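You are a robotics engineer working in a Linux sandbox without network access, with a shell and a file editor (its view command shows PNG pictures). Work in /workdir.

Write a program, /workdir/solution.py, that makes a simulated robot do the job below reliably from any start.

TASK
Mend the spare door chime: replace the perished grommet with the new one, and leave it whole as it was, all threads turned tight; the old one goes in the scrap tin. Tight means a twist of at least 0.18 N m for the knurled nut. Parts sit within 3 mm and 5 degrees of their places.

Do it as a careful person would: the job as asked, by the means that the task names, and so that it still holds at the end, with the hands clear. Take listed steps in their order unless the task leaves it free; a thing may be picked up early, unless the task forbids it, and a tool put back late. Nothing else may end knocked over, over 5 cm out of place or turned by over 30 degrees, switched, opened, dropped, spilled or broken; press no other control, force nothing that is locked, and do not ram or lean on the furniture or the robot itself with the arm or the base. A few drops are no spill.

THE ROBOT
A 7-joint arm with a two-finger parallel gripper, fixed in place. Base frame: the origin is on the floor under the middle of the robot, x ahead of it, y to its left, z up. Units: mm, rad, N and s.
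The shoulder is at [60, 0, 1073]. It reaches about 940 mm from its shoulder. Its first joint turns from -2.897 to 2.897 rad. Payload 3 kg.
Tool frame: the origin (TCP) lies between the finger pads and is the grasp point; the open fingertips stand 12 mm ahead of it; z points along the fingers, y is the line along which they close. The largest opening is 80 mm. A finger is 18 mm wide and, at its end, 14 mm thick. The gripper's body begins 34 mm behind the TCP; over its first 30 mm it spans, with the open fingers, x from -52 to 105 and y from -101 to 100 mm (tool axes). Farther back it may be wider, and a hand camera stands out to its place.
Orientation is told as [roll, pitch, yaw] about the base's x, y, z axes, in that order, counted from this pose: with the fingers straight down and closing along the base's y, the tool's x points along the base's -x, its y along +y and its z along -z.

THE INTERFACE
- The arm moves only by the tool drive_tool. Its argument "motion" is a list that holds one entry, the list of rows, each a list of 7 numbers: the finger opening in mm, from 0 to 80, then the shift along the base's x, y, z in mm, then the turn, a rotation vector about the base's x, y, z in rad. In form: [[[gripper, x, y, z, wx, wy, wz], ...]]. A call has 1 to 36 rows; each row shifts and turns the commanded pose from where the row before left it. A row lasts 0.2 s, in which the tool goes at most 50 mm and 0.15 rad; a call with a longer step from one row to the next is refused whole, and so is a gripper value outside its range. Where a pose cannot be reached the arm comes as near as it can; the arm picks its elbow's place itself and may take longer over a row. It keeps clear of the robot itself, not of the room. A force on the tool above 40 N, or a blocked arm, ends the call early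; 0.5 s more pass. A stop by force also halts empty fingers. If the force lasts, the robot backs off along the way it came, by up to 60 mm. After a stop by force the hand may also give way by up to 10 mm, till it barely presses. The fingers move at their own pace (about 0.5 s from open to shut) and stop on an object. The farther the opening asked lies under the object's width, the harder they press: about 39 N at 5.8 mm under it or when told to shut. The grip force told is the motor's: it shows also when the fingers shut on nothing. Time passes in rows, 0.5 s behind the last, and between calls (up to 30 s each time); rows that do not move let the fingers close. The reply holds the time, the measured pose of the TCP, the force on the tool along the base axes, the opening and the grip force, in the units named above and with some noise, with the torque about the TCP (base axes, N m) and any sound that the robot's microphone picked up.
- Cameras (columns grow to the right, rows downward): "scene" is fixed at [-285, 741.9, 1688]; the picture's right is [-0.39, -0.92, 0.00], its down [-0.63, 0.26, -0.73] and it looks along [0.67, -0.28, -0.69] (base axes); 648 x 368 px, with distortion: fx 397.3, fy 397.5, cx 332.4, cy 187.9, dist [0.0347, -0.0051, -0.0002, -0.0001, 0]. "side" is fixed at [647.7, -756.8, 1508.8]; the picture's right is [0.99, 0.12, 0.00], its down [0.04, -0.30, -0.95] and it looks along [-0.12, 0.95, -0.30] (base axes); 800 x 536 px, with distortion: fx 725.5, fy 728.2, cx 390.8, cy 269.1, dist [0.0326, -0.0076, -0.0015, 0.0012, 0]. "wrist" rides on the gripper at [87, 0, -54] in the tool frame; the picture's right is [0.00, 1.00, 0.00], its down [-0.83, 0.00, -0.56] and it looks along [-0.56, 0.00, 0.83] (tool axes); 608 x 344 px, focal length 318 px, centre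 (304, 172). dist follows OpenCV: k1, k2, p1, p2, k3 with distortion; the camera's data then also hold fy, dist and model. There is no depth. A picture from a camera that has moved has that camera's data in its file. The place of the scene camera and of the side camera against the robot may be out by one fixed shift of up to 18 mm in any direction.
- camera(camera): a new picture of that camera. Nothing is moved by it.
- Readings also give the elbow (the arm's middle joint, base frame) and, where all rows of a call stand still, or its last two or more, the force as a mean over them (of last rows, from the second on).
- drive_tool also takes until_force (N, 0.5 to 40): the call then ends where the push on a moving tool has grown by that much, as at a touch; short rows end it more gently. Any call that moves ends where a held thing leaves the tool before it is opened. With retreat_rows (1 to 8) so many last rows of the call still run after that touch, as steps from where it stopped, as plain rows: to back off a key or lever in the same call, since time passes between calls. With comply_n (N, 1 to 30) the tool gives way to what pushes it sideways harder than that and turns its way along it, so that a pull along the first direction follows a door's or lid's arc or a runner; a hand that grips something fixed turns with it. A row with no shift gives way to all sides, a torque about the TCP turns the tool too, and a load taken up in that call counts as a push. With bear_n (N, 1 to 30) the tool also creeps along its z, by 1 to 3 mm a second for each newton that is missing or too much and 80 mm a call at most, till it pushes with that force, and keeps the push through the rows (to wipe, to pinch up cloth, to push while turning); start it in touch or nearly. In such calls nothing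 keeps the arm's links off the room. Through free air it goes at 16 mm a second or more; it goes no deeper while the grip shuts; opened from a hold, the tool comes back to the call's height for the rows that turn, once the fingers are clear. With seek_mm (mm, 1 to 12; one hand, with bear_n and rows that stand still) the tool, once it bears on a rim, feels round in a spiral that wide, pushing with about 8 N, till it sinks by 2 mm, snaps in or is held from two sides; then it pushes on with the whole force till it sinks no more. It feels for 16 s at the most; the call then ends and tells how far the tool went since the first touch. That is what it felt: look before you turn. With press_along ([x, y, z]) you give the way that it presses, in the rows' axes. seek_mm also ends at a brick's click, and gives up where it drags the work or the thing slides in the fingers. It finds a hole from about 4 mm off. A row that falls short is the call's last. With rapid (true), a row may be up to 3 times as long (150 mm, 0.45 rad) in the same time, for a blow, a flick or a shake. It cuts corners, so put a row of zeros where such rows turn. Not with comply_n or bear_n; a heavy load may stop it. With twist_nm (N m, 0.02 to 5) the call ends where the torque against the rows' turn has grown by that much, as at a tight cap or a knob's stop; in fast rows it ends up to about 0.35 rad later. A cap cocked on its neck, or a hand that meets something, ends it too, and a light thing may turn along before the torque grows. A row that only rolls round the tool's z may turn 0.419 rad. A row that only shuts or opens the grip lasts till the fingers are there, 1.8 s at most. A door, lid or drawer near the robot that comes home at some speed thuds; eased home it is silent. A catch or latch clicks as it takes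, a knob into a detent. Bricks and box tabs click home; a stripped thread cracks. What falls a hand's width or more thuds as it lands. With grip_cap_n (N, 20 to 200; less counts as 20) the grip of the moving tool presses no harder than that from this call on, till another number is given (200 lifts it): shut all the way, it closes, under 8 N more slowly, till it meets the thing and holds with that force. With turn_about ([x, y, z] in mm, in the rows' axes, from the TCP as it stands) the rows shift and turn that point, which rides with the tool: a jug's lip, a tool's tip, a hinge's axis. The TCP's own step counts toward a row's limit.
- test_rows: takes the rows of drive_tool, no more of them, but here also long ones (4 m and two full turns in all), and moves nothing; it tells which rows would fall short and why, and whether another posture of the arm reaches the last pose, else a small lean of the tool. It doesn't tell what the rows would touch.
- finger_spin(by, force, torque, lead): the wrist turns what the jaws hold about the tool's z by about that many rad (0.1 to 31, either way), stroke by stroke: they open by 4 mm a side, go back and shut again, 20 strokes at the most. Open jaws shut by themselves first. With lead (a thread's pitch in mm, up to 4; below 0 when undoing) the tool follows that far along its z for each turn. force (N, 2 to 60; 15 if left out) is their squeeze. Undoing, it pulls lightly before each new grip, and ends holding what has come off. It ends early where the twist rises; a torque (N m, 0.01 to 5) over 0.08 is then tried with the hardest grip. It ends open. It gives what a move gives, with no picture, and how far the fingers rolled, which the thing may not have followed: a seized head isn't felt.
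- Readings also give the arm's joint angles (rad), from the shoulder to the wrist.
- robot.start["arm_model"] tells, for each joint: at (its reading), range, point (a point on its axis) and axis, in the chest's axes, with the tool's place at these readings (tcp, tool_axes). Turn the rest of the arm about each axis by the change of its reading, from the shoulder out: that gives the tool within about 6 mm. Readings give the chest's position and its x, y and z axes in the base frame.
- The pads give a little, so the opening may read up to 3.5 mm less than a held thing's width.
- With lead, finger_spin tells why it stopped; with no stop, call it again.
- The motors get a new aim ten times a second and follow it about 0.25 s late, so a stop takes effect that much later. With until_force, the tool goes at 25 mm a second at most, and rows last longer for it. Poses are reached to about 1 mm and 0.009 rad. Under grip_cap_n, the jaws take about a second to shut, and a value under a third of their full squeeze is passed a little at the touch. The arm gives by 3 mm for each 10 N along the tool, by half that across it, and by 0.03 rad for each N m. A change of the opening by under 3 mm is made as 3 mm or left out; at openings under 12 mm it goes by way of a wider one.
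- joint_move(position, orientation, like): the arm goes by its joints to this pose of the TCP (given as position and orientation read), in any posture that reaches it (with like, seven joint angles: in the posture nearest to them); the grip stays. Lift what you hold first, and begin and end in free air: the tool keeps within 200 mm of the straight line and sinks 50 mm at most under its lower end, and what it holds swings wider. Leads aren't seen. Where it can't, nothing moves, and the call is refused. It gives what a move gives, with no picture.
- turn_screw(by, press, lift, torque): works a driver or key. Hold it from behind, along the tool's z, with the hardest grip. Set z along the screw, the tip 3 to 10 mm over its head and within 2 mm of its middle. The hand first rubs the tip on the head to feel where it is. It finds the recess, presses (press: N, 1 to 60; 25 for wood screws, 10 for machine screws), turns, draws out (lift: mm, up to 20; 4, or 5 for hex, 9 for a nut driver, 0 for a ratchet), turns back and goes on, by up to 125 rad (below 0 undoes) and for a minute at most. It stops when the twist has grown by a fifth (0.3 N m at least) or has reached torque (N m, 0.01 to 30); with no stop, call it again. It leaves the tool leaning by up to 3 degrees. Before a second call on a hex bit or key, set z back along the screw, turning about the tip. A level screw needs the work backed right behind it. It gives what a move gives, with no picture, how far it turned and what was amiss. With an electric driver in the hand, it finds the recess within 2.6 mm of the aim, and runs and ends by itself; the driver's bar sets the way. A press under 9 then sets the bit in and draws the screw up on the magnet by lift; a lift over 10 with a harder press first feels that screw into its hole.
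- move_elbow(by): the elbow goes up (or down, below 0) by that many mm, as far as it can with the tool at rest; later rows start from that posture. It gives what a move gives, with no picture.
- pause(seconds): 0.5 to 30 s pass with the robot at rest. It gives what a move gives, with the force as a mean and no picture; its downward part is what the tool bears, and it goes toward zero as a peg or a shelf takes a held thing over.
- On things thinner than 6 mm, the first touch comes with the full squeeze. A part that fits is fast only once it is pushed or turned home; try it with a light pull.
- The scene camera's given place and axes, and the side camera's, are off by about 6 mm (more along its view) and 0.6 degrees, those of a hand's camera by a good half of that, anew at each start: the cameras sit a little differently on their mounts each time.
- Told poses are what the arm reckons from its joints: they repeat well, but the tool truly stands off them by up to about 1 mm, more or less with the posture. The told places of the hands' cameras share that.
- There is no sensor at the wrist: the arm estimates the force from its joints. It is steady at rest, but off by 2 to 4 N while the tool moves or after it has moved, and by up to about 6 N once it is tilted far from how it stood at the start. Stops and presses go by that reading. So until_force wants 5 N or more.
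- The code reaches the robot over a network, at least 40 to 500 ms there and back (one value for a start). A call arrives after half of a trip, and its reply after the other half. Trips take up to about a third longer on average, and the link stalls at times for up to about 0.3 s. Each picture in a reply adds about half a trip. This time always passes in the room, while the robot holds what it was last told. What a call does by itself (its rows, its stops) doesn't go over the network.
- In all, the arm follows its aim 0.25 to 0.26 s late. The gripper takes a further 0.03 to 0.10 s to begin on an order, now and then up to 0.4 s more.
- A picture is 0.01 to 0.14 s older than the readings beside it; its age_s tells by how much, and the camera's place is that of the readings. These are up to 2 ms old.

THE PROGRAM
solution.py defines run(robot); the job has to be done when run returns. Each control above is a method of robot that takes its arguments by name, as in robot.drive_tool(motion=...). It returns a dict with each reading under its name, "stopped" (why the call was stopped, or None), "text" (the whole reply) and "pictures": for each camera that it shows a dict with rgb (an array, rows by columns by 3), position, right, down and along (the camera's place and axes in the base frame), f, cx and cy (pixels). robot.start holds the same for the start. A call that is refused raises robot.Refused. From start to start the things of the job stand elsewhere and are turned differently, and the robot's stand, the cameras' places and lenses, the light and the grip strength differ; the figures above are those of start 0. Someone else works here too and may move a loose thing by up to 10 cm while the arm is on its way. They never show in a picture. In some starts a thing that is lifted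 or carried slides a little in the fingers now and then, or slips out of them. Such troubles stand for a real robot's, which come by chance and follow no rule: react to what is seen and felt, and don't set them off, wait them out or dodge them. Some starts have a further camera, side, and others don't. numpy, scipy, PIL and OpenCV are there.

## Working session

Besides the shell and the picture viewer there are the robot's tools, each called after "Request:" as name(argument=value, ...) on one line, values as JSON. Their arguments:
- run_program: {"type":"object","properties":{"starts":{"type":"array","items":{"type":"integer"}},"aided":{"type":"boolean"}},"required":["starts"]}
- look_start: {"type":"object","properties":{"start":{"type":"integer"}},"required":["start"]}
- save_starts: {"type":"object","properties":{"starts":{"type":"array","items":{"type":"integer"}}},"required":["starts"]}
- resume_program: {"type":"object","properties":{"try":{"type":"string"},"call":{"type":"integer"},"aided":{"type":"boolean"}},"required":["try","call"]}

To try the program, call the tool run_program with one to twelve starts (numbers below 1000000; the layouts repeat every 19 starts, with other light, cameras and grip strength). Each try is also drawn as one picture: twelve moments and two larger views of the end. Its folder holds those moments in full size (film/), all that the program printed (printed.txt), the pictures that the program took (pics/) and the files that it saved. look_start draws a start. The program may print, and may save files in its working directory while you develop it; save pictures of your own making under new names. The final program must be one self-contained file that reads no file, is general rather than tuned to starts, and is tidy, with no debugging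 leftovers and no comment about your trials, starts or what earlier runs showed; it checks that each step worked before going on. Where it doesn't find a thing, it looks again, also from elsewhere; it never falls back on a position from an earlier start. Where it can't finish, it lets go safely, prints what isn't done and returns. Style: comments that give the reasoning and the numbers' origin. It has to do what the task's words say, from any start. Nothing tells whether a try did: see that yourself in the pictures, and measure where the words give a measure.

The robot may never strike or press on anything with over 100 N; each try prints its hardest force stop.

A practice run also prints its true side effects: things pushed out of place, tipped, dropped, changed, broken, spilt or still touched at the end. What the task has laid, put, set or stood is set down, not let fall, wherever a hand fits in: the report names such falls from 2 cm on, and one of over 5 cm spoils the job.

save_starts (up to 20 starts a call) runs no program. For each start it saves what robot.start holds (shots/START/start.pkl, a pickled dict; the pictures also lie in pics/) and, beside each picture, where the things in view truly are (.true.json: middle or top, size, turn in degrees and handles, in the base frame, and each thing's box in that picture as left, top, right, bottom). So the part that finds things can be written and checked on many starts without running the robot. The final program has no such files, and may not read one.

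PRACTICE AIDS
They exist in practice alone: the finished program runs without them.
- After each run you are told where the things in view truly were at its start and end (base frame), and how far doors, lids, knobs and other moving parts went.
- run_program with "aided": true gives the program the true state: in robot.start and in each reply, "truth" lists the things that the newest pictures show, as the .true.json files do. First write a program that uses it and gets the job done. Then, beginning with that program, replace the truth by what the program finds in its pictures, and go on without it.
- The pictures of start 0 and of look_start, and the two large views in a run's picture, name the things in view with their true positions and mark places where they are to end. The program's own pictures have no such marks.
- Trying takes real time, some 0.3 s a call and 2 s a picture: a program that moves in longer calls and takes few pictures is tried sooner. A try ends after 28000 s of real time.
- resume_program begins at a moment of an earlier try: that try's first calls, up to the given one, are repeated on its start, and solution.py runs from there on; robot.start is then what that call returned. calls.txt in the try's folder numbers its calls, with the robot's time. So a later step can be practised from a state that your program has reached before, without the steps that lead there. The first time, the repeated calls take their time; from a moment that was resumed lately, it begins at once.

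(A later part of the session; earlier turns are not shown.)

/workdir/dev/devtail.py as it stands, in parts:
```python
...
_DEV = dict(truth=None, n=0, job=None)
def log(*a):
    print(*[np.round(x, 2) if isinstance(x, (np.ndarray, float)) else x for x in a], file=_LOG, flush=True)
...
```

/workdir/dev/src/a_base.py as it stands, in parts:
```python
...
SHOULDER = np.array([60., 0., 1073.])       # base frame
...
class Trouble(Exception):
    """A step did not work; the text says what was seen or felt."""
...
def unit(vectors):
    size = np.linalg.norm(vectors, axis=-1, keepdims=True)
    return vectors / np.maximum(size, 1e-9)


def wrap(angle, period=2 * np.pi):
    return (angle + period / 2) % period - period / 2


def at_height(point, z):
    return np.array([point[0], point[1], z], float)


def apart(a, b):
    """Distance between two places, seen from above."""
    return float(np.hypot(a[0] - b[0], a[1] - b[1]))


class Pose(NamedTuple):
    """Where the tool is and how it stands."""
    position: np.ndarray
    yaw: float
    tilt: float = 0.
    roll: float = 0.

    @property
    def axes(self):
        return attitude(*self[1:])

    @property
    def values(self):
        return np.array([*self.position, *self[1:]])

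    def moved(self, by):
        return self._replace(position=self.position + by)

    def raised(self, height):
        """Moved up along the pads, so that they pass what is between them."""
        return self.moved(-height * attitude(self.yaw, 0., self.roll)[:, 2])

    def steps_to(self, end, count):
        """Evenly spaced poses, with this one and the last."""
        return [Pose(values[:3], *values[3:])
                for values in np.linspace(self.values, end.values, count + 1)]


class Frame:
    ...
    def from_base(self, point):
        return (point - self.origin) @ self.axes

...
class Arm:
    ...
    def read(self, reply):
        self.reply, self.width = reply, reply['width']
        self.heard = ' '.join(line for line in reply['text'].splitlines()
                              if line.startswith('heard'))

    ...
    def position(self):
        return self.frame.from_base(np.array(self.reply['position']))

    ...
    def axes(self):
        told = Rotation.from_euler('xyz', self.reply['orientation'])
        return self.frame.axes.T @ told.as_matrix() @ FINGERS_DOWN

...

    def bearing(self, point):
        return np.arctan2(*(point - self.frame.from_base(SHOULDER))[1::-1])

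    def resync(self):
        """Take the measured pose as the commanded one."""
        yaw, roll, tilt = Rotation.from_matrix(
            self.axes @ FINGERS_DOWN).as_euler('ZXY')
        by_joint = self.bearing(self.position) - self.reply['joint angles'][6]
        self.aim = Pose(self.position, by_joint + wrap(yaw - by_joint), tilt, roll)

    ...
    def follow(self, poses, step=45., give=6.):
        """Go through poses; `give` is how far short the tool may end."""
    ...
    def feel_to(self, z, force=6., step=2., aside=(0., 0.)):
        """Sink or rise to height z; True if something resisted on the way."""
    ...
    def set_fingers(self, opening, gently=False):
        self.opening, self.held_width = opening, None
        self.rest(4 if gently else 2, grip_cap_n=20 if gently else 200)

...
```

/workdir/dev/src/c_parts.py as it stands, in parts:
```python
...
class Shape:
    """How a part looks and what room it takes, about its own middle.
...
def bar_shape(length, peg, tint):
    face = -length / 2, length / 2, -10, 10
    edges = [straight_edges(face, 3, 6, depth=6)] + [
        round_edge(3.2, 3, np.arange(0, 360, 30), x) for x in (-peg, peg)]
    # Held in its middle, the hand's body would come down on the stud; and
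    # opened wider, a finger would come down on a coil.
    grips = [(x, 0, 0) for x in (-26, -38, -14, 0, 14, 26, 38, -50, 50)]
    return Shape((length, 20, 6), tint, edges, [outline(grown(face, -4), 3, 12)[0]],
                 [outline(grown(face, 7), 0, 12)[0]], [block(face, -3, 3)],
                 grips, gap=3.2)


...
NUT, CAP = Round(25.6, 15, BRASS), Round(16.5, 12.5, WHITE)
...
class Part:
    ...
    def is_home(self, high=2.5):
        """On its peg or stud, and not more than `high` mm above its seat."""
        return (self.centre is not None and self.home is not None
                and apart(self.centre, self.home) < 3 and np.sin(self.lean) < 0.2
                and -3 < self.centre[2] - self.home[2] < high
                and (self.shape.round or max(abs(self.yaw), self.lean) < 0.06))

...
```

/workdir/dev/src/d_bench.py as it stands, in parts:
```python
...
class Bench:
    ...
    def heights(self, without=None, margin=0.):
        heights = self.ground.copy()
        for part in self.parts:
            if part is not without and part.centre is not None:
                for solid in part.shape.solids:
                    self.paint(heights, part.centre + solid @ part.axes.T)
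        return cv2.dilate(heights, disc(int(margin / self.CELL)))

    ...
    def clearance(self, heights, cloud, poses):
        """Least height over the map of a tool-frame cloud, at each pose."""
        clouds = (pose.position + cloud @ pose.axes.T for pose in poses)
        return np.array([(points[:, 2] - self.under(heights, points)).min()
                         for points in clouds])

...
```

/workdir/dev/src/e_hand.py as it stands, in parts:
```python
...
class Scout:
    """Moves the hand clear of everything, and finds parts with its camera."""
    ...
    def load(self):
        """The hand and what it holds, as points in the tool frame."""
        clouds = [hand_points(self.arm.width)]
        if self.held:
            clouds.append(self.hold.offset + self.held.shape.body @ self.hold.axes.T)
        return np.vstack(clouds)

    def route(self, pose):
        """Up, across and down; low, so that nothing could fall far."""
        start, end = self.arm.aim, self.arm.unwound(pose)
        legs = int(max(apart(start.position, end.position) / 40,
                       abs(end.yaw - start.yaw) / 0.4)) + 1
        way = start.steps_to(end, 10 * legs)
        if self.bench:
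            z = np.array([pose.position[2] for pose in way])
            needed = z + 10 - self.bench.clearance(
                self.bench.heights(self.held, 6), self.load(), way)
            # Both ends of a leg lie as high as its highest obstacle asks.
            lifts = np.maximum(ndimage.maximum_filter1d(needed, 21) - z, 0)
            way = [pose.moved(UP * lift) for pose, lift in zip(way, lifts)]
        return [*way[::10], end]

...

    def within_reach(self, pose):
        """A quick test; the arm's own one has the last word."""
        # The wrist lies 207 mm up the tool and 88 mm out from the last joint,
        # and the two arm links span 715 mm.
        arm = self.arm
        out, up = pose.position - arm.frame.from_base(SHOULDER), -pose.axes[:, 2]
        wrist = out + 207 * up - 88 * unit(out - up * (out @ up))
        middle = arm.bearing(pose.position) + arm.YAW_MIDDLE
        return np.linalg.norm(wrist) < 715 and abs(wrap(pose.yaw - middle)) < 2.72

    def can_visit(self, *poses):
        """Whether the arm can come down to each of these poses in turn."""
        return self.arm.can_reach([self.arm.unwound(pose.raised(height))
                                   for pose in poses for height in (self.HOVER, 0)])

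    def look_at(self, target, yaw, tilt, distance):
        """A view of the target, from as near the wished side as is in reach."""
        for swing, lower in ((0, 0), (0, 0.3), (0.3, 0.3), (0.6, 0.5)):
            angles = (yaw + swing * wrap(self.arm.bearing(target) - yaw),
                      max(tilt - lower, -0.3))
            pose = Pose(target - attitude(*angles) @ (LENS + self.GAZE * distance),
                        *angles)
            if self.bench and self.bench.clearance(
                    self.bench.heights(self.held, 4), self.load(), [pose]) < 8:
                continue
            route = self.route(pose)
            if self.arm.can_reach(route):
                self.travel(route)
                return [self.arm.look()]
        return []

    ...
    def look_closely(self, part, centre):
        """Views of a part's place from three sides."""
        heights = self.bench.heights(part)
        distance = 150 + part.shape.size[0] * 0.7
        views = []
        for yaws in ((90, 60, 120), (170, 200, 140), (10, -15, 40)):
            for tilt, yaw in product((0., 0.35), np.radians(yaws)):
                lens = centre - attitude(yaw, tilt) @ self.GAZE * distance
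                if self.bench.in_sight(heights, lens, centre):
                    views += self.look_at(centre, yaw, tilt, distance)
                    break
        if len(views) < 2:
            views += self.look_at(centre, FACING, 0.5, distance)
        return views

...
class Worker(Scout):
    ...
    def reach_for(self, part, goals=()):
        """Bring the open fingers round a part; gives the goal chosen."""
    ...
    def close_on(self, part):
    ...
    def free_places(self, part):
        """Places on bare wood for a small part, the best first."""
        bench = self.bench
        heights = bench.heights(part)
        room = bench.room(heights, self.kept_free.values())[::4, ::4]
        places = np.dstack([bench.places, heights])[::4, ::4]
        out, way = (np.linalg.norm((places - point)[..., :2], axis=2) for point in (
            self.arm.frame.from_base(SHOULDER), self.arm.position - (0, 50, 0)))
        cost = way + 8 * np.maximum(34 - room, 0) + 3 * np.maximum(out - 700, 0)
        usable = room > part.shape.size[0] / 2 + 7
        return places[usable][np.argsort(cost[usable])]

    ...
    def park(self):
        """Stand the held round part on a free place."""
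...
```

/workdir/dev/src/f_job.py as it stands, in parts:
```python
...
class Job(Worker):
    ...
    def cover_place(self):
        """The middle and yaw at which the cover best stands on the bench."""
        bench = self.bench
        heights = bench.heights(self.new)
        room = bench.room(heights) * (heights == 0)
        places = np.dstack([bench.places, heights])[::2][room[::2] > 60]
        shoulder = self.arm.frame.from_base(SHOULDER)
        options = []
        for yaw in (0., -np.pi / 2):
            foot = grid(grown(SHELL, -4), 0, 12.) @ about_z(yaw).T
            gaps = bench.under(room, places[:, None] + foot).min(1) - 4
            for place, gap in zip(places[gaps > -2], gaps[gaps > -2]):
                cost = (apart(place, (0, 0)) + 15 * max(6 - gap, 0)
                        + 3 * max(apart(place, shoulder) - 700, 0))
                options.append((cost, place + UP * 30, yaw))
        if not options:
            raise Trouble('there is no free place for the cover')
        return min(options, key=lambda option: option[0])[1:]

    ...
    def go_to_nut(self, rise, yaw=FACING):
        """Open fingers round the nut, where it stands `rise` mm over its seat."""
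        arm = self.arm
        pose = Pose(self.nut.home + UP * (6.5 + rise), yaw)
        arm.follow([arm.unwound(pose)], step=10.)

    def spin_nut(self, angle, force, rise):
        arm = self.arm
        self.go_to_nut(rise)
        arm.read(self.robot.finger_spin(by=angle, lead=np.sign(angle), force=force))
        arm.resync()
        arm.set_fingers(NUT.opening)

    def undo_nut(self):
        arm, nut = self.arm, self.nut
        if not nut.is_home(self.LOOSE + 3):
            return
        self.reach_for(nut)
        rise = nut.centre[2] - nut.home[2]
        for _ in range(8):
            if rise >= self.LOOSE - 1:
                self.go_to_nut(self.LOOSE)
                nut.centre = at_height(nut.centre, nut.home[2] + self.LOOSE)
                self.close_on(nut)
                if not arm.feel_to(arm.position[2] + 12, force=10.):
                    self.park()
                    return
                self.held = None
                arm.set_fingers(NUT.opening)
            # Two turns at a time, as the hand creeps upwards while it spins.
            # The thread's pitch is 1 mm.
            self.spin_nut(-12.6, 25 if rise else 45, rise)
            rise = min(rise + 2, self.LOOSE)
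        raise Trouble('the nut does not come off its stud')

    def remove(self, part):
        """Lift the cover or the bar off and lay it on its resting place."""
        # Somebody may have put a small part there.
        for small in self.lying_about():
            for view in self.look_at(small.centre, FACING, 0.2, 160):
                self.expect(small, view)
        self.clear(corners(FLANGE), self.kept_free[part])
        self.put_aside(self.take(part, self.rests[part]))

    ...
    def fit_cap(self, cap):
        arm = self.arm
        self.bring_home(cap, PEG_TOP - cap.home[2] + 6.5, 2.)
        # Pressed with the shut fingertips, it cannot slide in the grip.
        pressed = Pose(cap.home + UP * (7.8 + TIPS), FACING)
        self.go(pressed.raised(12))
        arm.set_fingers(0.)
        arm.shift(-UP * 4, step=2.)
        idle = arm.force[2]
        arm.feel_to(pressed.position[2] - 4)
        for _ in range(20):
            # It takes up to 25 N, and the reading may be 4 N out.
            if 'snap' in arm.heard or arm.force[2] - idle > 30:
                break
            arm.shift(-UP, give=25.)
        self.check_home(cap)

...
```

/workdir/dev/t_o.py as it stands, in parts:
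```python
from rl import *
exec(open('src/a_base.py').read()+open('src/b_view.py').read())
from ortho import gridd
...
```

View /tmp/a.png

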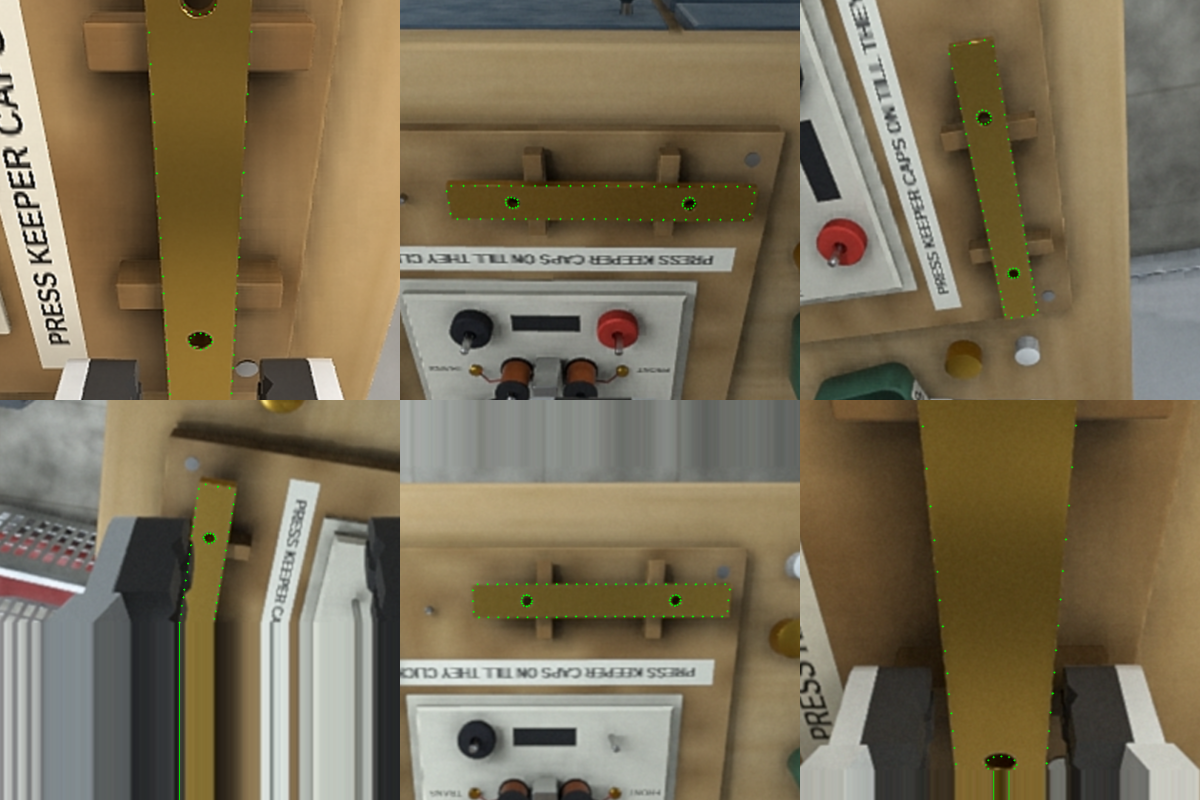

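```bash
cd /workdir/dev && python3 - <<'E'
s=open('src/c_parts.py').read()
s=s.replace("face = -length / 2, length / 2, -10, 10","face = -length / 2, length / 2, -9.75, 9.75").replace("Shape((length, 20, 6), tint","Shape((length, 19.5, 6), tint").replace("grips, gap=3.2)","grips, gap=3.4)")
open('src/c_parts.py','w').write(s)
s=open('src/e_hand.py').read()
s=s.replace('''        way = start.steps_to(end, 10 * legs)
        if self.bench:''','''        stops = start.steps_to(end, legs)
        stops[1:-1] = map(self.drawn_in, stops[1:-1])
        way = [start] + [pose for a, b in zip(stops, stops[1:])
                         for pose in a.steps_to(b, 10)[1:]]
        if self.bench:''')
a=s.index("    def within_reach("); b=s.index("    def can_visit(")
s=s[:a]+'''    def reach_left(self, pose):
        """How much farther out the arm could stretch, roughly."""
        # The wrist lies 207 mm up the tool and 88 mm out from the last joint,
        # and the two arm links span 715 mm.
        out, up = pose.position - self.arm.shoulder, -pose.axes[:, 2]
        return 715 - np.linalg.norm(out + 207 * up - 88 * unit(out - up * (out @ up)))

    def drawn_in(self, pose):
        """A fully stretched arm cannot steer, so it keeps 15 mm in hand."""
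        inwards = unit(at_height(self.arm.shoulder - pose.position, 0))
        return pose.moved(inwards * max(15 - self.reach_left(pose), 0))

    def within_reach(self, pose):
        """A quick test; the arm's own one has the last word."""
        middle = self.arm.bearing(pose.position) + self.arm.YAW_MIDDLE
        return self.reach_left(pose) > 0 and abs(wrap(pose.yaw - middle)) < 2.72

'''+s[b:]
s=s.replace('''            if self.bench and self.bench.clearance(
                    self.bench.heights(self.held, 4), self.load(), [pose]) < 8:
                continue
''','''            if self.reach_left(pose) < -10:
                continue
            pose = self.drawn_in(pose)
            if self.bench and self.bench.clearance(
                    self.bench.heights(self.held, 4), self.load(), [pose]) < 8:
                continue
''')
s=s.replace("for swing, lower in ((0, 0), (0, 0.3), (0.3, 0.3), (0.6, 0.5)):","for swing, lower in ((0, 0), (0, 0.3), (0.3, 0.3), (0.6, 0.5), (1, 1)):")
s=s.replace("distance = 150 + part.shape.size[0] * 0.7","distance = 150 + part.shape.size[0] * 0.4")
s=s.replace("self.arm.frame.from_base(SHOULDER), self.arm.position - (0, 50, 0)","self.arm.shoulder, self.arm.position - (0, 50, 0)")
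open('src/e_hand.py','w').write(s)
s=open('src/a_base.py').read()
s=s.replace('''    def bearing(self, point):
        return np.arctan2(*(point - self.frame.from_base(SHOULDER))[1::-1])''','''    @property
    def shoulder(self):
        return self.frame.from_base(SHOULDER)

    def bearing(self, point):
        return np.arctan2(*(point - self.shoulder)[1::-1])''')
open('src/a_base.py','w').write(s)
s=open('src/f_job.py').read()
s=s.replace("        shoulder = self.arm.frame.from_base(SHOULDER)\n","").replace("apart(place, shoulder)","apart(place, self.arm.shoulder)")
a=s.index("    def spin_nut("); b=s.index("    def remove(")
s=s[:a]+'''    def spin_nut(self, angle, force, rise):
        """Turn the nut on its 1 mm thread; True if it has come off in the hand."""
        arm = self.arm
        self.go_to_nut(rise)
        arm.read(self.robot.finger_spin(by=angle, lead=np.sign(angle), force=force))
        arm.resync()
        if abs(arm.width - NUT.grip_width) < 2:
            return True
        arm.set_fingers(NUT.opening)
        return False

    def undo_nut(self):
        arm, nut = self.arm, self.nut
        if not nut.is_home(self.LOOSE + 3):
            return
        self.reach_for(nut)
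        rise, off = nut.centre[2] - nut.home[2], False
        for _ in range(8):
            if off or rise >= self.LOOSE - 1:
                if not off:
                    self.go_to_nut(self.LOOSE)
                nut.centre = at_height(nut.centre, arm.position[2] - 6.5)
                self.close_on(nut)
                if not arm.feel_to(arm.position[2] + 12, force=10.):
                    self.park()
                    return
                self.held = None
                arm.set_fingers(NUT.opening)
            # Two turns at a time, as the hand creeps upwards while it spins.
            off = self.spin_nut(-12.6, 25 if rise else 45, rise)
            rise = min(rise + 2, self.LOOSE)
        raise Trouble('the nut does not come off its stud')

'''+s[b:]
s=s.replace("for _ in range(20):\n            # It takes","for _ in range(24):\n            # It takes")
open('src/f_job.py','w').write(s)
E
cat > inject.py <<'E'

# ---- DEV: drops on purpose
_INJ = dict(done=set(), armed=False, rng=None)
_INJ_P = {'keeper cap': .7, 'knurled nut': .7, 'long bar': .9, 'cover': .5, 'new grommet': .5, 'old grommet': .5}
_travel = Scout.travel
def _travel2(s, route):
    if _INJ['rng'] is None: _INJ['rng'] = np.random.default_rng(int(s.robot.start['pictures']['scene']['rgb'].astype(int).sum()) + _INJ_SEED)
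    key = _DEV.get('task'), s.held and s.held.name
    if s.held and key not in _INJ['done'] and apart(route[0].position, route[-1].position) > 30:
        _INJ['done'].add(key)
        if _INJ['rng'].random() < _INJ_P[s.held.name]:
            arm = s.arm
            arm.follow(route[:1], step=20.)
            rows = arm.rows(route[1:-1], 20.)
            k = int(_INJ['rng'].integers(0, max(1, len(rows) - 1)))
            rows = rows[:k + 2]
            for r in rows[k:]: r[0] = arm.width + 10
            rows += [[arm.width + 10] + [0.] * 6] + [[0.] * 7] * 4
            log('  INJECT', s.held.name, k, 'from', route[0].position, 'to', route[-1].position)
            rep = s.robot.drive_tool(motion=[rows[-36:]]); arm.read(rep); arm.resync()
            if arm.width > 3: arm.read(s.robot.drive_tool(motion=[[[0.] * 7] * 4]))
            if arm.width < arm.held_width - 8:
                arm.held_width = None
                raise Slipped
    _travel(s, route)
Scout.travel = _travel2
_INJ_SEED = 0
E
./build.sh inject.py
```

```text
1947 ../solution.py
```

Request:
run_program(starts=[2,7,11,12], aided=true)

```text
start 2: the program ran to its end; ended at 1090 s after 689 calls; force stops 0; side effects: none; picture: runs/025_start2/film.png
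truly, at the start (base frame, mm): new grommet middle [357.0, 480.0, 912.0], turned -133.0 degrees; chime cover middle [476.0, 405.0, 945.0], turned -45.0 degrees; knurled nut middle [476.0, 405.0, 984.0], turned -45.0 degrees; chime scrap top [215.0, 514.0, 904.0], turned -25.0 degrees; scrap tin middle [215.0, 514.0, 914.0], turned -25.0 degrees; masking tape middle [-30.0, 791.0, 912.0], turned 135.0 degrees
truly, at the end (base frame, mm): new grommet middle [357.0, 480.0, 912.0], turned -133.0 degrees; grommet middle [479.0, 343.0, 928.0], turned -45.0 degrees; grommet middle [479.0, 462.0, 928.0], turned -45.0 degrees; grommet middle [532.0, 408.0, 928.0], turned -45.0 degrees; long tone bar middle [410.0, 336.0, 915.0], turned -44.0 degrees; short tone bar middle [506.0, 435.0, 936.0], turned -45.0 degrees; chime cover middle [651.0, 292.0, 930.0], turned -135.0 degrees; keeper cap middle [270.0, 437.0, 907.0], turned -45.0 degrees; keeper cap middle [513.0, 261.0, 919.0], turned -45.0 degrees; keeper cap middle [479.0, 462.0, 946.0], turned -45.0 degrees; keeper cap middle [532.0, 408.0, 946.0], turned -45.0 degrees; knurled nut middle [304.0, 471.0, 909.0], turned -64.0 degrees; perished grommet middle [414.0, 408.0, 928.0], turned -45.0 degrees; chime scrap top [214.0, 515.0, 904.0], turned -25.0 degrees; torch middle [550.0, 621.0, 922.0], turned -155.0 degrees; tape measure middle [699.0, 557.0, 933.0], turned 165.0 degrees
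truly, parts that move: battery tester spring contact slides from 0 (shut) to 6 (open) mm: -0 at the start, -0 to -0 on the way, -0 at the end; anchors drawer of the organizer slides from 0 (shut) to 110 (open) mm: 0 at the start, 0 to 0 on the way, 0 at the end; faucet drawer of the organizer slides from 0 (shut) to 110 (open) mm: 0 at the start, 0 to 0 on the way, 0 at the end; washers drawer of the organizer slides from 0 (shut) to 110 (open) mm: -0 at the start, -0 to -0 on the way, -0 at the end; spare drawer of the organizer slides from 0 (shut) to 110 (open) mm: 0 at the start, 0 to 0 on the way, 0 at the end; felt drawer of the organizer slides from 0 (shut) to 110 (open) mm: 0 at the start, 0 to 0 on the way, 0 at the end; battery tester button slides from 0 (shut) to 2 (open) mm: -0 at the start, -0 to -0 on the way, -0 at the end; workbench right drawer slides from 0 (shut) to 370 (open) mm: 0 at the start, 0 to 0 on the way, 0 at the end
lift the cover off: the cover slipped out of the fingers
pull the second keeper cap off: the keeper cap slipped out of the fingers
lift the tone bar off: the long bar slipped out of the fingers
lift the tone bar off: the fingers cannot get round the long bar
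lift the tone bar off: a finger met something beside the long bar
lift the tone bar off: the fingers closed to 0.0 mm on the long bar
lift the tone bar off: the long bar is nowhere to be seen
lift the tone bar off: a finger met something beside the long bar
lift the tone bar off: a finger met something beside the long bar
lift the tone bar off: the fingers closed to 0.0 mm on the long bar
lift the tone bar off: the fingers cannot get round the long bar
lift the tone bar off: the long bar is nowhere to be seen
Not done: lift the tone bar off; put the old grommet in the tin; fit the new grommet; put the tone bar back; press the first keeper cap on; press the second keeper cap on; put the cover back; screw the nut on tight

start 7: the program ran to its end; ended at 992 s after 655 calls; force stops 0; side effects: none; picture: runs/025_start7/film.png
truly, at the start (base frame, mm): new grommet middle [558.0, -146.0, 905.0], turned 10.0 degrees; chime cover middle [723.0, 50.0, 945.0], turned -90.0 degrees; knurled nut middle [723.0, 50.0, 984.0], turned -90.0 degrees; chime scrap top [637.0, 328.0, 904.0], turned -114.0 degrees
truly, at the end (base frame, mm): new grommet middle [681.0, 96.0, 928.0], turned 24.0 degrees; long tone bar middle [680.0, 51.0, 936.0], turned -90.0 degrees; short tone bar middle [765.0, 50.0, 936.0], turned -90.0 degrees; chime cover middle [724.0, -151.0, 930.0], turned -180.0 degrees; keeper cap middle [609.0, -90.0, 907.0], turned -106.0 degrees; keeper cap middle [765.0, 88.0, 946.0], turned -90.0 degrees; keeper cap middle [765.0, 12.0, 946.0], turned -90.0 degrees; knurled nut middle [662.0, 219.0, 909.0], turned -106.0 degrees; battery tester spring contact middle [666.0, -248.0, 925.0], slid to -0.0 (shut 0.0, open 6.0);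 battery tester button middle [661.0, -296.0, 920.0], slid to -0.0 (shut 0.0, open 2.0); battery tester middle [688.0, -280.0, 915.0], turned -98.0 degrees; workbench right drawer middle [735.0, -142.0, 731.0], slid to 0.0 (shut 0.0, open 370.0); rubber mallet middle [948.0, -280.0, 929.0], turned 98.0 degrees; tape measure middle [988.0, 0.0, 933.0], turned 120.0 degrees; torch middle [928.0, 150.0, 922.0], turned 160.0 degrees
truly, parts that move: battery tester spring contact slides from 0 (shut) to 6 (open) mm: -0 at the start, -0 to -0 on the way, -0 at the end; battery tester button slides from 0 (shut) to 2 (open) mm: -0 at the start, -0 to -0 on the way, -0 at the end; anchors drawer of the organizer slides from 0 (shut) to 110 (open) mm: 0 at the start, 0 to 0 on the way, 0 at the end; faucet drawer of the organizer slides from 0 (shut) to 110 (open) mm: 0 at the start, 0 to 0 on the way, 0 at the end; washers drawer of the organizer slides from 0 (shut) to 110 (open) mm: -0 at the start, -0 to -0 on the way, -0 at the end; spare drawer of the organizer slides from 0 (shut) to 110 (open) mm: 0 at the start, 0 to 0 on the way, 0 at the end; felt drawer of the organizer slides from 0 (shut) to 110 (open) mm: 0 at the start, 0 to 0 on the way, 0 at the end; workbench right drawer slides from 0 (shut) to 370 (open) mm: 0 at the start, 0 to 0 on the way, 0 at the end
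undo the nut: the knurled nut slipped out of the fingers
pull the second keeper cap off: the keeper cap slipped out of the fingers
lift the tone bar off: the long bar slipped out of the fingers
lift the tone bar off: the new grommet is not where it should be
fit the new grommet: the new grommet slipped out of the fingers
put the tone bar back: the long bar slipped out of the fingers
press the second keeper cap on: the keeper cap slipped out of the fingers
press the second keeper cap on: the keeper cap is not where it should be
press the second keeper cap on: the arm fell short of a pose
press the second keeper cap on: the arm fell short of a pose
press the second keeper cap on: the arm fell short of a pose
press the second keeper cap on: the arm fell short of a pose
press the second keeper cap on: the arm fell short of a pose
press the second keeper cap on: the arm fell short of a pose
press the second keeper cap on: the arm fell short of a pose
press the second keeper cap on: the arm fell short of a pose
Not done: press the second keeper cap on; put the cover back; screw the nut on tight

start 11: the program ran to its end; ended at 1948 s after 1354 calls; force stops 0; side effects: none; picture: runs/025_start11/film.png
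truly, at the start (base frame, mm): new grommet middle [390.0, 522.0, 912.0], turned 37.0 degrees; chime cover middle [476.0, 405.0, 945.0], turned -45.0 degrees; knurled nut middle [476.0, 405.0, 984.0], turned -45.0 degrees; chime scrap top [263.0, 507.0, 904.0], turned -60.0 degrees; scrap tin middle [263.0, 507.0, 914.0], turned -60.0 degrees
truly, at the end (base frame, mm): new grommet middle [413.0, 408.0, 928.0], turned 142.0 degrees; chime cover middle [476.0, 405.0, 945.0], turned -45.0 degrees; knurled nut middle [476.0, 405.0, 984.0], turned -42.0 degrees; perished grommet middle [262.0, 506.0, 909.0], turned -47.0 degrees; chime scrap top [263.0, 507.0, 904.0], turned -60.0 degrees; torch middle [550.0, 621.0, 922.0], turned -155.0 degrees; scrap tin middle [263.0, 507.0, 914.0], turned -60.0 degrees; tape measure middle [699.0, 557.0, 933.0], turned 165.0 degrees; battery tester spring contact middle [648.0, 153.0, 925.0], slid to -0.0 (shut 0.0, open 6.0); rubber mallet middle [868.0, 331.0, 929.0], turned 143.0 degrees; battery tester middle [685.0, 146.0, 915.0], turned -52.0 degrees; battery tester button middle [678.0, 115.0, 921.0], slid to -0.0 (shut 0.0, open 2.0); workbench right drawer middle [621.0, 278.0, 731.0], slid to 0.0 (shut 0.0, open 370.0); anchors drawer of the organizer middle [457.0, 824.0, 1099.0], slid to 0.0 (shut 0.0, open 110.0); spackle tub middle [709.0, 583.0, 1423.0], turned -23.0 degrees; door chime leaflet middle [925.0, 416.0, 1050.0], turned -45.0 degrees
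truly, parts that move: battery tester spring contact slides from 0 (shut) to 6 (open) mm: -0 at the start, -0 to -0 on the way, -0 at the end; anchors drawer of the organizer slides from 0 (shut) to 110 (open) mm: 0 at the start, 0 to 0 on the way, 0 at the end; faucet drawer of the organizer slides from 0 (shut) to 110 (open) mm: 0 at the start, 0 to 0 on the way, 0 at the end; washers drawer of the organizer slides from 0 (shut) to 110 (open) mm: -0 at the start, -0 to -0 on the way, -0 at the end; spare drawer of the organizer slides from 0 (shut) to 110 (open) mm: 0 at the start, 0 to 0 on the way, 0 at the end; felt drawer of the organizer slides from 0 (shut) to 110 (open) mm: 0 at the start, 0 to 0 on the way, 0 at the end; battery tester button slides from 0 (shut) to 2 (open) mm: -0 at the start, -0 to -0 on the way, -0 at the end; workbench right drawer slides from 0 (shut) to 370 (open) mm: 0 at the start, 0 to 0 on the way, 0 at the end
pull the first keeper cap off: the keeper cap slipped out of the fingers
pull the second keeper cap off: the keeper cap is not where it should be
lift the tone bar off: the fingers closed to 13.4 mm on the keeper cap
lift the tone bar off: the keeper cap is not where it should be
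lift the tone bar off: the fingers cannot get round the keeper cap
lift the tone bar off: the fingers closed to 13.6 mm on the keeper cap
lift the tone bar off: the fingers closed to 13.6 mm on the keeper cap
lift the tone bar off: the fingers closed to 13.4 mm on the keeper cap
fit the new grommet: the new grommet slipped out of the fingers
put the tone bar back: the long bar slipped out of the fingers
put the tone bar back: the fingers cannot get round the long bar
put the tone bar back: the long bar does not sit in its place
put the tone bar back: the long bar does not sit in its place
put the tone bar back: the long bar does not sit in its place
press the first keeper cap on: the fingers closed to 13.7 mm on the keeper cap
press the first keeper cap on: the keeper cap slipped out of the fingers
put the cover back: the cover slipped out of the fingers
put the cover back: the cover slipped out of the fingers
screw the nut on tight: the knurled nut slipped out of the fingers
The chime is mended.

start 12: the program ran to its end; ended at 889 s after 633 calls; force stops 1, the hardest at 40 N; side effects: chime worn was dropped, not set down; picture: runs/025_start12/film.png
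truly, at the start (base frame, mm): new grommet middle [538.0, 387.0, 905.0], turned -163.0 degrees; chime cover middle [441.0, 582.0, 945.0], turned -45.0 degrees; knurled nut middle [441.0, 582.0, 984.0], turned -45.0 degrees; chime scrap top [174.0, 708.0, 904.0], turned -18.0 degrees
truly, at the end (base frame, mm): new grommet middle [488.0, 337.0, 905.0], turned -114.0 degrees; grommet middle [444.0, 520.0, 928.0], turned -45.0 degrees; grommet middle [443.0, 639.0, 928.0], turned -45.0 degrees; grommet middle [497.0, 585.0, 928.0], turned -45.0 degrees; long tone bar middle [321.0, 513.0, 927.0], turned -45.0 degrees; short tone bar middle [470.0, 612.0, 936.0], turned -45.0 degrees; chime cover middle [584.0, 440.0, 930.0], turned -135.0 degrees; keeper cap middle [246.0, 624.0, 907.0], turned -31.0 degrees; keeper cap middle [438.0, 342.0, 907.0], turned -45.0 degrees; keeper cap middle [443.0, 639.0, 946.0], turned -45.0 degrees; keeper cap middle [497.0, 585.0, 946.0], turned -45.0 degrees; knurled nut middle [279.0, 659.0, 909.0], turned -102.0 degrees; perished grommet middle [235.0, 682.0, 905.0], turned -45.0 degrees; chime scrap top [174.0, 708.0, 904.0], turned -18.0 degrees; scrap tin middle [174.0, 708.0, 914.0], turned -18.0 degrees; torch middle [515.0, 798.0, 922.0], turned -155.0 degrees
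truly, parts that move: battery tester spring contact slides from 0 (shut) to 6 (open) mm: -0 at the start, -0 to -0 on the way, -0 at the end; battery tester button slides from 0 (shut) to 2 (open) mm: -0 at the start, -0 to -0 on the way, -0 at the end; anchors drawer of the organizer slides from 0 (shut) to 110 (open) mm: 0 at the start, 0 to 0 on the way, 0 at the end; faucet drawer of the organizer slides from 0 (shut) to 110 (open) mm: 0 at the start, 0 to 0 on the way, 0 at the end; washers drawer of the organizer slides from 0 (shut) to 110 (open) mm: -0 at the start, -0 to -0 on the way, -0 at the end; spare drawer of the organizer slides from 0 (shut) to 110 (open) mm: 0 at the start, 0 to 0 on the way, 0 at the end; felt drawer of the organizer slides from 0 (shut) to 110 (open) mm: 0 at the start, 0 to 0 on the way, 0 at the end; workbench right drawer slides from 0 (shut) to 370 (open) mm: 0 at the start, 0 to 0 on the way, 0 at the end
undo the nut: the knurled nut slipped out of the fingers
lift the cover off: the new grommet slipped out of the fingers
lift the cover off: the knurled nut slipped out of the fingers
lift the tone bar off: the long bar slipped out of the fingers
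lift the tone bar off: the fingers cannot get round the long bar
lift the tone bar off: the long bar slipped out of the fingers
put the old grommet in the tin: the old grommet slipped out of the fingers
put the old grommet in the tin: the old grommet is not where it should be
put the old grommet in the tin: the old grommet is not where it should be
put the old grommet in the tin: the old grommet is not where it should be
put the old grommet in the tin: the old grommet is not where it should be
put the old grommet in the tin: the old grommet is not where it should be
put the old grommet in the tin: the old grommet is not where it should be
put the old grommet in the tin: the old grommet is not where it should be
put the old grommet in the tin: the old grommet is not where it should be
put the old grommet in the tin: the old grommet is not where it should be
Not done: put the old grommet in the tin; fit the new grommet; put the tone bar back; press the first keeper cap on; press the second keeper cap on; put the cover back; screw the nut on tight
```

```bash
cd /workdir/dev && cat > ev.sh <<'E'
#!/bin/sh
# ev.sh run from to [n]: events only, at most n lines
sed -n "/$2/,/$3/p" /workdir/runs/$1/log.txt | grep -v '^#' | ( [ -n "$GO" ] && cat || grep -v '^  go' ) | sed -e 's/  */ /g; s/rating //; s/true-est/err/; s/\[ /[/g; s/\(\.[0-9]\)[0-9]* /\1 /3g' | cut -c1-${W:-140} | head -${4:-40}
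E
chmod +x ev.sh; GO=1 ./ev.sh 025_start2 'INJECT long' ZZZ 34; echo; ./ev.sh 025_start12 'INJECT old' ZZZ 12; echo; GO=1 ./ev.sh 025_start7 '== press the second' ZZZ 22
```

```text
 INJECT long bar 1 from [26.2 -41.58 73.26] to [-8.2 -133. 54.78]
!! lift the tone bar off: the long bar slipped out of the fingers
 examine long bar True 0.67 [-7.8 -86.0 14.07] lean 6 0 yaw -4 err [-0.6 0.1 0.8] tilt 0 yaw -4
 still new grommet True 0.74 [-137.31 -31.0 12.26] err [0.2 0.3 -0.4] tilt 47 yaw -88
 still knurled nut True 0.66 [-168.24 -75.5 7.5 ] err [0.1 0.9 1.4] tilt 0 yaw -19
 still keeper cap True 0.79 [-167.55 -123.1 6.25] err [-0.6 0.3 0.6] tilt 0 yaw 0
 still keeper cap True 0.79 [128.51 -75.9 18.04] err [-0.4 0.6 0.8] tilt 0 yaw 0
 DRAG long bar
 go [-7.8 -86.04 45.1 ] 90 0 0
!! lift the tone bar off: the fingers cannot get round the long bar
 examine long bar True 0.67 [1.3 -89.9 14.15] lean 1 0 yaw -5 err [-0.5 0.5 0.7] tilt 0 yaw -4
 still new grommet True 0.74 [-137.27 -31.2 12.26] err [0.2 0.4 -0.4] tilt 47 yaw -88
 still knurled nut True 0.66 [-168.07 -75.3 7.5 ] err [-0.1 0.6 1.4] tilt 0 yaw -19
 still keeper cap True 0.78 [-167.82 -123.4 6.25] err [-0.4 0.7 0.6] tilt 0 yaw 0
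 still keeper cap True 0.79 [128.26 -75.9 18.04] err [-0.2 0.6 0.8] tilt 0 yaw 0
 go [39.03 -94.84 62.3 ] 175 0 0
 still long bar True 0.55 [1.71 -90.0 15.1 ] err [-0.9 0.6 -0.2] tilt 0 yaw -4
!! lift the tone bar off: a finger met something beside the long bar
 examine long bar True 0.67 [1.31 -89.9 14.05] lean 3 0 yaw -4 err [-0.5 0.4 0.8] tilt 0 yaw -4
 still new grommet True 0.72 [-137.05 -31.1 12.26] err [-0. 0.3 -0.4] tilt 47 yaw -88
 still knurled nut True 0.66 [-168.07 -75.3 7.5 ] err [-0.1 0.7 1.4] tilt 0 yaw -19
 still keeper cap True 0.78 [-167.87 -123.2 6.25] err [-0.3 0.5 0.6] tilt 0 yaw 0
 still keeper cap True 0.78 [128.23 -76.1 18.04] err [-0.1 0.8 0.8] tilt 0 yaw 0
 go [39.05 -94.73 62.3 ] 176 0 0
 still long bar True 0.58 [2.23 -90.0 15.1 ] err [-1.4 0.5 -0.2] tilt 0 yaw -4
 still long bar True 0.46 [1.5 -89.9 15.1 ] err [-0.7 0.5 -0.2] tilt 0 yaw -4
!! lift the tone bar off: the fingers closed to 0.0 mm on the long bar
 examine long bar True 0.66 [1.47 -89.7 14.01] lean 1 0 yaw -4 err [-0.7 0.3 0.9] tilt 0 yaw -4
 spot long bar [(0.66, [1.0, -90.0, 13.0]), (0.46, [-31.0, -88.0, 15.0]), (0.46, [17.0, -92.0, 16.0])]
 spot long bar [(0.63, [1.0, -90.0, 13.0]), (0.45, [-34.0, -88.0, 12.0]), (0.43, [32.0, -92.0, 14.0])]
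 spot long bar [(0.63, [1.0, -90.0, 13.0]), (0.45, [-41.0, -87.0, 16.0]), (0.43, [-16.0, -89.0, 14.0])]
 spot long bar [(0.67, [2.0, -90.0, 14.0]), (0.67, [2.0, -90.0, 14.0]), (0.67, [2.0, -90.0, 14.0])]
 spot long bar [(0.57, [3.0, -90.0, 13.0]), (0.45, [-34.0, -88.0, 13.0]), (0.45, [-36.0, -88.0, 16.0])]
 spot long bar [(0.64, [2.0, -90.0, 13.0]), (0.64, [2.0, -90.0, 14.0]), (0.45, [-34.0, -89.0, 15.0])]

 INJECT old grommet 11 from [-46.02 -42.41 72.42] to [-279.2 -86.4 102.79]
!! put the old grommet in the tin: the old grommet slipped out of the fingers
 examine old grommet True 0.49 [-217.68 -76.7 10.44] lean 53 53 yaw -2 err [1.8 2.1 -6. ] tilt 0 yaw 0
 still old grommet False 0.4 [-216.92 -74.9 10.44] err [1.1 0.3 -6. ] tilt 0 yaw 0
!! put the old grommet in the tin: the old grommet is not where it should be
 examine old grommet True 0.59 [-215.8 -74.1 4.76] lean 7 0 yaw -123 err [-0. -0.6 -0.4] tilt 0 yaw 0
 still old grommet False 0.29 [-214.71 -74.2 5. ] err [-1.1 -0.5 -0.6] tilt 0 yaw 0
!! put the old grommet in the tin: the old grommet is not where it should be
 examine old grommet True 0.59 [-215.73 -74.1 4.93] lean 7 0 yaw 118 err [-0.1 -0.6 -0.5] tilt 0 yaw 0
 still old grommet False 0.28 [-214.25 -73.6 5. ] err [-1.6 -1.1 -0.6] tilt 0 yaw 0
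!! put the old grommet in the tin: the old grommet is not where it should be
 examine old grommet True 0.58 [-215.59 -74.1 4.58] lean 8 0 yaw -42 err [-0.2 -0.6 -0.2] tilt 0 yaw 0

== press the second keeper cap on call 569 cpu 42
 go [160.65 -130.88 48.9 ] 45 0 0
 still keeper cap True 0.65 [159.97 -131.6 6.25] err [0.6 0.4 -0.4] tilt 0 yaw -23
 still keeper cap True 0.55 [160.07 -131.4 6.25] err [0.5 0.1 -0.4] tilt 0 yaw -23
 go [46. -41.88 78.2 ] 90 0 0
 INJECT keeper cap 2 from [159.97 -131.65 38.66] to [46. -41.8 78.2 ]
!! press the second keeper cap on: the keeper cap slipped out of the fingers
 examine keeper cap True 0.55 [106.22 -85.2 13.06] lean 57 57 yaw -164 err [34.4 -29.1 -7.2] tilt 0 yaw -16
 go [103.02 -89.45 59.9 ] 274 0 0
 still keeper cap False 0.41 [106.75 -85.0 13.06] err [33.9 -29.2 -7.2] tilt 0 yaw -16
!! press the second keeper cap on: the keeper cap is not where it should be
 examine keeper cap False 0.61 [86.79 -81.7 4.69] lean 87 57 yaw -164 err [53.8 -32.6 1.2] tilt 0 yaw -16
 spot keeper cap [(0.87, [141.0, -114.0, 6.0]), (0.69, [172.0, -11.0, 55.0]), (0.67, [141.0, -36.0, 57.0])]
 examine keeper cap True 0.72 [140.6 -114.5 6.47] lean 2 0 yaw -97 err [0. 0.3 -0.6] tilt 0 yaw -16
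 DRAG keeper cap
 go [140.6 -114.52 39.5 ] 0 0 0
!! press the second keeper cap on: the arm fell short of a pose
 DRAG keeper cap
 go [140.6 -114.52 39.5 ] 0 0 0
!! press the second keeper cap on: the arm fell short of a pose
 DRAG keeper cap
 go [140.6 -114.52 39.5 ] 0 0 0
```

```bash
cd /workdir/dev && R=../runs; sed -n '/go \[ *39.03/,/closed to/p' $R/025_start2/log.txt | grep -E 'until_force|grip_cap' | cut -c1-110; echo; sed -n '/DRAG keeper/,/fell short/p' $R/025_start7/log.txt | head -5 | cut -c1-330; echo; ./ev.sh 025_start11 'INJECT keeper' '== put the old' 200 | grep -E 'keeper|DRAG|!!' | grep -v 'still keeper cap True 0.7' | head -36; ./ev.sh 025_start11 '== put the tone' '== press' 60 | grep -v keeper
```

```text
# 323 drive_ 2 t 590.1 [ 40.8 -96.4  59.6] F [1.5, 0.0, 0.4] Tz -0.07 w 26.1 {'grip_cap_n': 200} 
# 327 drive_ 4 t 594.3 [ 41.5 -95.7  30. ] F [0.8, 0.5, 1.2] Tz -0.05 w 25.7 {'until_force': 6.0} stopped in r
# 359 drive_ 2 t 637.2 [ 41.4 -96.1  62.3] F [1.6, 0.3, -0.6] Tz 0.04 w 26.1 {'grip_cap_n': 200} 
# 363 drive_ 4 t 641.7 [ 42.1 -95.8  29.8] F [0.1, -0.7, 1.3] Tz 0.04 w 26.1 {'until_force': 6.0} stopped in r
# 367 drive_ 2 t 645.5 [ 41.8 -96.   30.6] F [0.2, -0.1, -0.2] Tz 0.04 w 0.0 {'grip_cap_n': 200} 
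# 368 drive_ 2 t 646.9 [ 41.8 -96.   30.6] F [0.2, -0.1, -0.1] Tz 0.03 w 26.1 {'grip_cap_n': 200} 

  DRAG keeper cap
  go [ 140.6  -114.52   39.5 ] 0 0 0
# 633 drive_ 2 t 969.9 [ 140.6 -115.2   68. ] F [-0.3, 2.0, 0.4] Tz 0.24 w 26.1  
#     miss [ 0.01 -0.65 -0.05] [ 0.7 -0.  -0.4]
# 634 drive_ 1 t 970.8 [ 140.9 -113.3   54.8] F [-7.9, 3.4, 29.3] Tz 0.1 w 25.1  

 INJECT keeper cap 2 from [-45.87 -42.1 73.04] to [-168. -164.4 31.02]
!! pull the first keeper cap off: the keeper cap slipped out of the fingers
 examine keeper cap True 0.6 [-88.54 -88.1 19.4 ] lean 83 97 yaw 48 err [5.5 -22.1 0.5] tilt 90 yaw 171
== pull the second keeper cap off call 170 cpu 16
 still keeper cap False 0.41 [-84. -93.38 19.4 ] err [0.9 -16.8 0.5] tilt 90 yaw 171
!! pull the second keeper cap off: the keeper cap is not where it should be
 examine keeper cap False 0.64 [-84.46 -82.0 6.22] lean 84 97 yaw 48 err [1.4 -28.1 13.7] tilt 90 yaw 171
 spot keeper cap [(0.81, [-83.0, -110.0, 17.0]), (0.71, [-59.0, -83.0, 20.0]), (0.71, [86.0, -83.0, 20.0])]
 examine keeper cap True 0.67 [-83.83 -110.3 21.5 ] lean 34 34 yaw 70 err [0.8 0.1 -1.6] tilt 90 yaw 171
 still keeper cap True 0.64 [45.95 -41.9 45.5 ] err [0.4 0.3 0.4] tilt 0 yaw 0
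 hold keeper cap still 0.55 [0.3 -0. 5.7] 2.5 moved 0.5 [0.3 0. 5.7] 2.6 TRUE [0.4 -0.3 5. ] tilt 0 yaw 0 (hand yaw 90 tilt 0 w 16.2)
 still keeper cap True 0.65 [-83.86 -110.3 21.5 ] err [0.8 0.1 -1.6] tilt 90 yaw 171
 still keeper cap True 0.64 [-84.37 -109.9 21.5 ] err [1.3 -0.3 -1.6] tilt 90 yaw 171
 still keeper cap True 0.51 [-84.21 -110.8 21.5 ] err [1.1 0.6 -1.6] tilt 90 yaw 171
!! lift the tone bar off: the fingers closed to 13.4 mm on the keeper cap
 examine keeper cap True 0.67 [-84.95 -111.0 21.07] lean 37 37 yaw -135 err [-0.3 0.1 -1.2] tilt 87 yaw 171
 still keeper cap True 0.65 [-86.26 -110.0 21.07] err [1.1 -0.8 -1.2] tilt 87 yaw 171
 still keeper cap False 0.45 [-90.14 -110.9 21.07] err [4.9 0. -1.2] tilt 87 yaw 171
!! lift the tone bar off: the keeper cap is not where it should be
 examine keeper cap True 0.69 [-85.09 -111.2 21.31] lean 85 85 yaw 167 err [-0.1 0.3 -1.4] tilt 87 yaw 171
 DRAG keeper cap
!! lift the tone bar off: the fingers cannot get round the keeper cap
 examine keeper cap True 0.68 [-90.55 -110.2 19.57] lean 7 0 yaw -7 err [0.4 0. 0.3] tilt 87 yaw 165
 still keeper cap True 0.67 [-90.53 -109.1 18.25] err [0.4 -1.1 1.6] tilt 87 yaw 165
 still keeper cap True 0.61 [-90.9 -109.3 18.25] err [0.7 -0.9 1.6] tilt 87 yaw 165
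 still keeper cap True 0.47 [-94.13 -108.2 18.25] err [4. -2. 1.6] tilt 87 yaw 165
!! lift the tone bar off: the fingers closed to 13.6 mm on the keeper cap
 examine keeper cap True 0.65 [-96.28 -110.4 20.63] lean 33 33 yaw 135 err [0.5 0.3 -0.8] tilt 87 yaw 143
 still keeper cap True 0.57 [-96.47 -111.3 20.63] err [0.7 1.1 -0.8] tilt 87 yaw 143
 still keeper cap True 0.63 [-94.76 -111.3 20.63] err [-1. 1.1 -0.8] tilt 87 yaw 143
 still keeper cap True 0.44 [-95.9 -111.0 20.63] err [0.1 0.8 -0.8] tilt 87 yaw 143
!! lift the tone bar off: the fingers closed to 13.6 mm on the keeper cap
 examine keeper cap True 0.67 [-96. -114.33 20.3 ] lean 12 12 yaw -146 err [0.9 0.6 -0.4] tilt 87 yaw 158
 still keeper cap True 0.64 [-96.14 -113.4 20.3 ] err [1. -0.3 -0.4] tilt 87 yaw 158
 still keeper cap True 0.54 [-94.18 -114.0 20.3 ] err [-0.9 0.3 -0.4] tilt 87 yaw 158
 still keeper cap True 0.5 [-96.74 -114.4 20.3 ] err [1.6 0.7 -0.4] tilt 87 yaw 158
== put the tone bar back call 637 cpu 40
 still long bar True 0.61 [-35.63 -136.0 27. ] true []
 still long bar True 0.45 [-35.55 -136.0 27. ] true []
 INJECT long bar 2 from [-9.63 -136.01 62. ] to [25.8 -42. 76.67]
!! put the tone bar back: the long bar slipped out of the fingers
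 examine long bar True 0.65 [-25.55 -85.5 14.8 ] lean 3 0 yaw -3 true []
 DRAG long bar
!! put the tone bar back: the fingers cannot get round the long bar
 examine long bar True 0.67 [-17.69 -93.8 15.2 ] lean 4 0 yaw -3 true []
 still long bar True 0.57 [-17.08 -93.9 15.1 ] true []
 still long bar True 0.45 [-17.89 -93.5 15.1 ] true []
 hold long bar still 0.45 [-24.3 -0. 11.8] -1.2 moved 0.4 [-24.5 0. 15.2] -3.6 no truth
 examine long bar True 0.67 [0.97 -42.0 36.08] lean 11 11 yaw 0 err [-0.6 -0.3 -0.2] tilt 180 yaw 0
!! put the tone bar back: the long bar does not sit in its place
 still long bar True 0.58 [0.68 -41.8 36.08] err [-0.3 -0.5 -0.2] tilt 180 yaw 0
 still long bar True 0.46 [0.3 -42.1 36.08] err [0.1 -0.2 -0.2] tilt 180 yaw 0
 hold long bar still 0.44 [-27. -0. 8.9] 0.2 moved 0.4 [-27.3 -0. 9.1] 0.3 TRUE [-26.2 0.1 9.3] tilt 169 yaw 0 (hand yaw 180 tilt 1 w 19.5)
 still long bar True 0.61 [-34.12 -133.9 27. ] true []
 still long bar True 0.61 [-34.15 -133.8 27. ] true []
 still long bar True 0.47 [-33.94 -133.6 27. ] true []
 hold long bar still 0.41 [-27. 0. 11.2] -2.0 moved 0.4 [-25.2 0. 12.1] -4.6 TRUE [-26.1 -0.2 10. ] tilt 180 yaw 0 (hand yaw 180 tilt 0 w 18
 examine long bar True 0.67 [0.66 -41.7 35.97] lean 9 9 yaw 0 err [-0.3 -0.6 -0.1] tilt 180 yaw 0
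!! put the tone bar back: the long bar does not sit in its place
 still long bar True 0.56 [-0.08 -41.5 35.97] err [0.4 -0.8 -0.1] tilt 180 yaw 0
 still long bar True 0.45 [-0.24 -41.7 35.97] err [0.6 -0.6 -0.1] tilt 180 yaw 0
 hold long bar still 0.43 [-26.5 0. 10.7] -1.9 moved 0.4 [-26.3 -0. 10.7] -2.0 TRUE [-26.1 -0.2 8.4] tilt 172 yaw 0 (hand yaw 180 tilt 1 w 1
 still long bar True 0.61 [-34.5 -133.6 27. ] err [0.2 0. -0.1] tilt 180 yaw 0
 still long bar True 0.61 [-34.3 -133.4 27. ] err [0. -0.1 -0.1] tilt 180 yaw 0
 still long bar True 0.46 [-34.09 -133.5 27. ] err [-0.2 -0. -0.1] tilt 180 yaw 0
 hold long bar still 0.42 [-26.3 0. 10.9] -2.6 moved 0.4 [-25.9 -0. 11.4] -2.6 TRUE [-26.3 -0.1 9.5] tilt 180 yaw 0 (hand yaw 180 tilt 0 w 1
 examine long bar True 0.67 [-1.36 -41.6 35.71] lean 9 9 yaw 0 err [1. 0. 0.2] tilt 180 yaw 0
!! put the tone bar back: the long bar does not sit in its place
 still long bar True 0.56 [-0.5 -41.7 35.71] err [0.2 0.1 0.2] tilt 180 yaw 0
 still long bar True 0.44 [0.82 -41.8 35.71] err [-1.2 0.2 0.2] tilt 180 yaw 0
 hold long bar still 0.41 [-24.8 0. 11.6] -3.5 moved 0.4 [-25.8 0. 11.6] -2.6 TRUE [-26.2 0.2 9.4] tilt 171 yaw 0 (hand yaw 180 tilt -1 w 19
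 still long bar True 0.61 [-36.25 -133.5 27. ] true []
 still long bar True 0.61 [-35.97 -133.4 27. ] true []
 still long bar True 0.47 [-36.23 -133.6 27. ] true []
 hold long bar still 0.44 [-26.3 -0. 11.8] -2.4 moved 0.4 [-26.1 0. 11.7] -2.4 TRUE [-26.2 -0.5 11. ] tilt 180 yaw 0 (hand yaw 180 tilt 0 w 
 examine long bar True 0.68 [0.26 -42.5 35.73] lean 2 0 yaw 0 err [0.1 0.2 0.1] tilt 180 yaw 0
```

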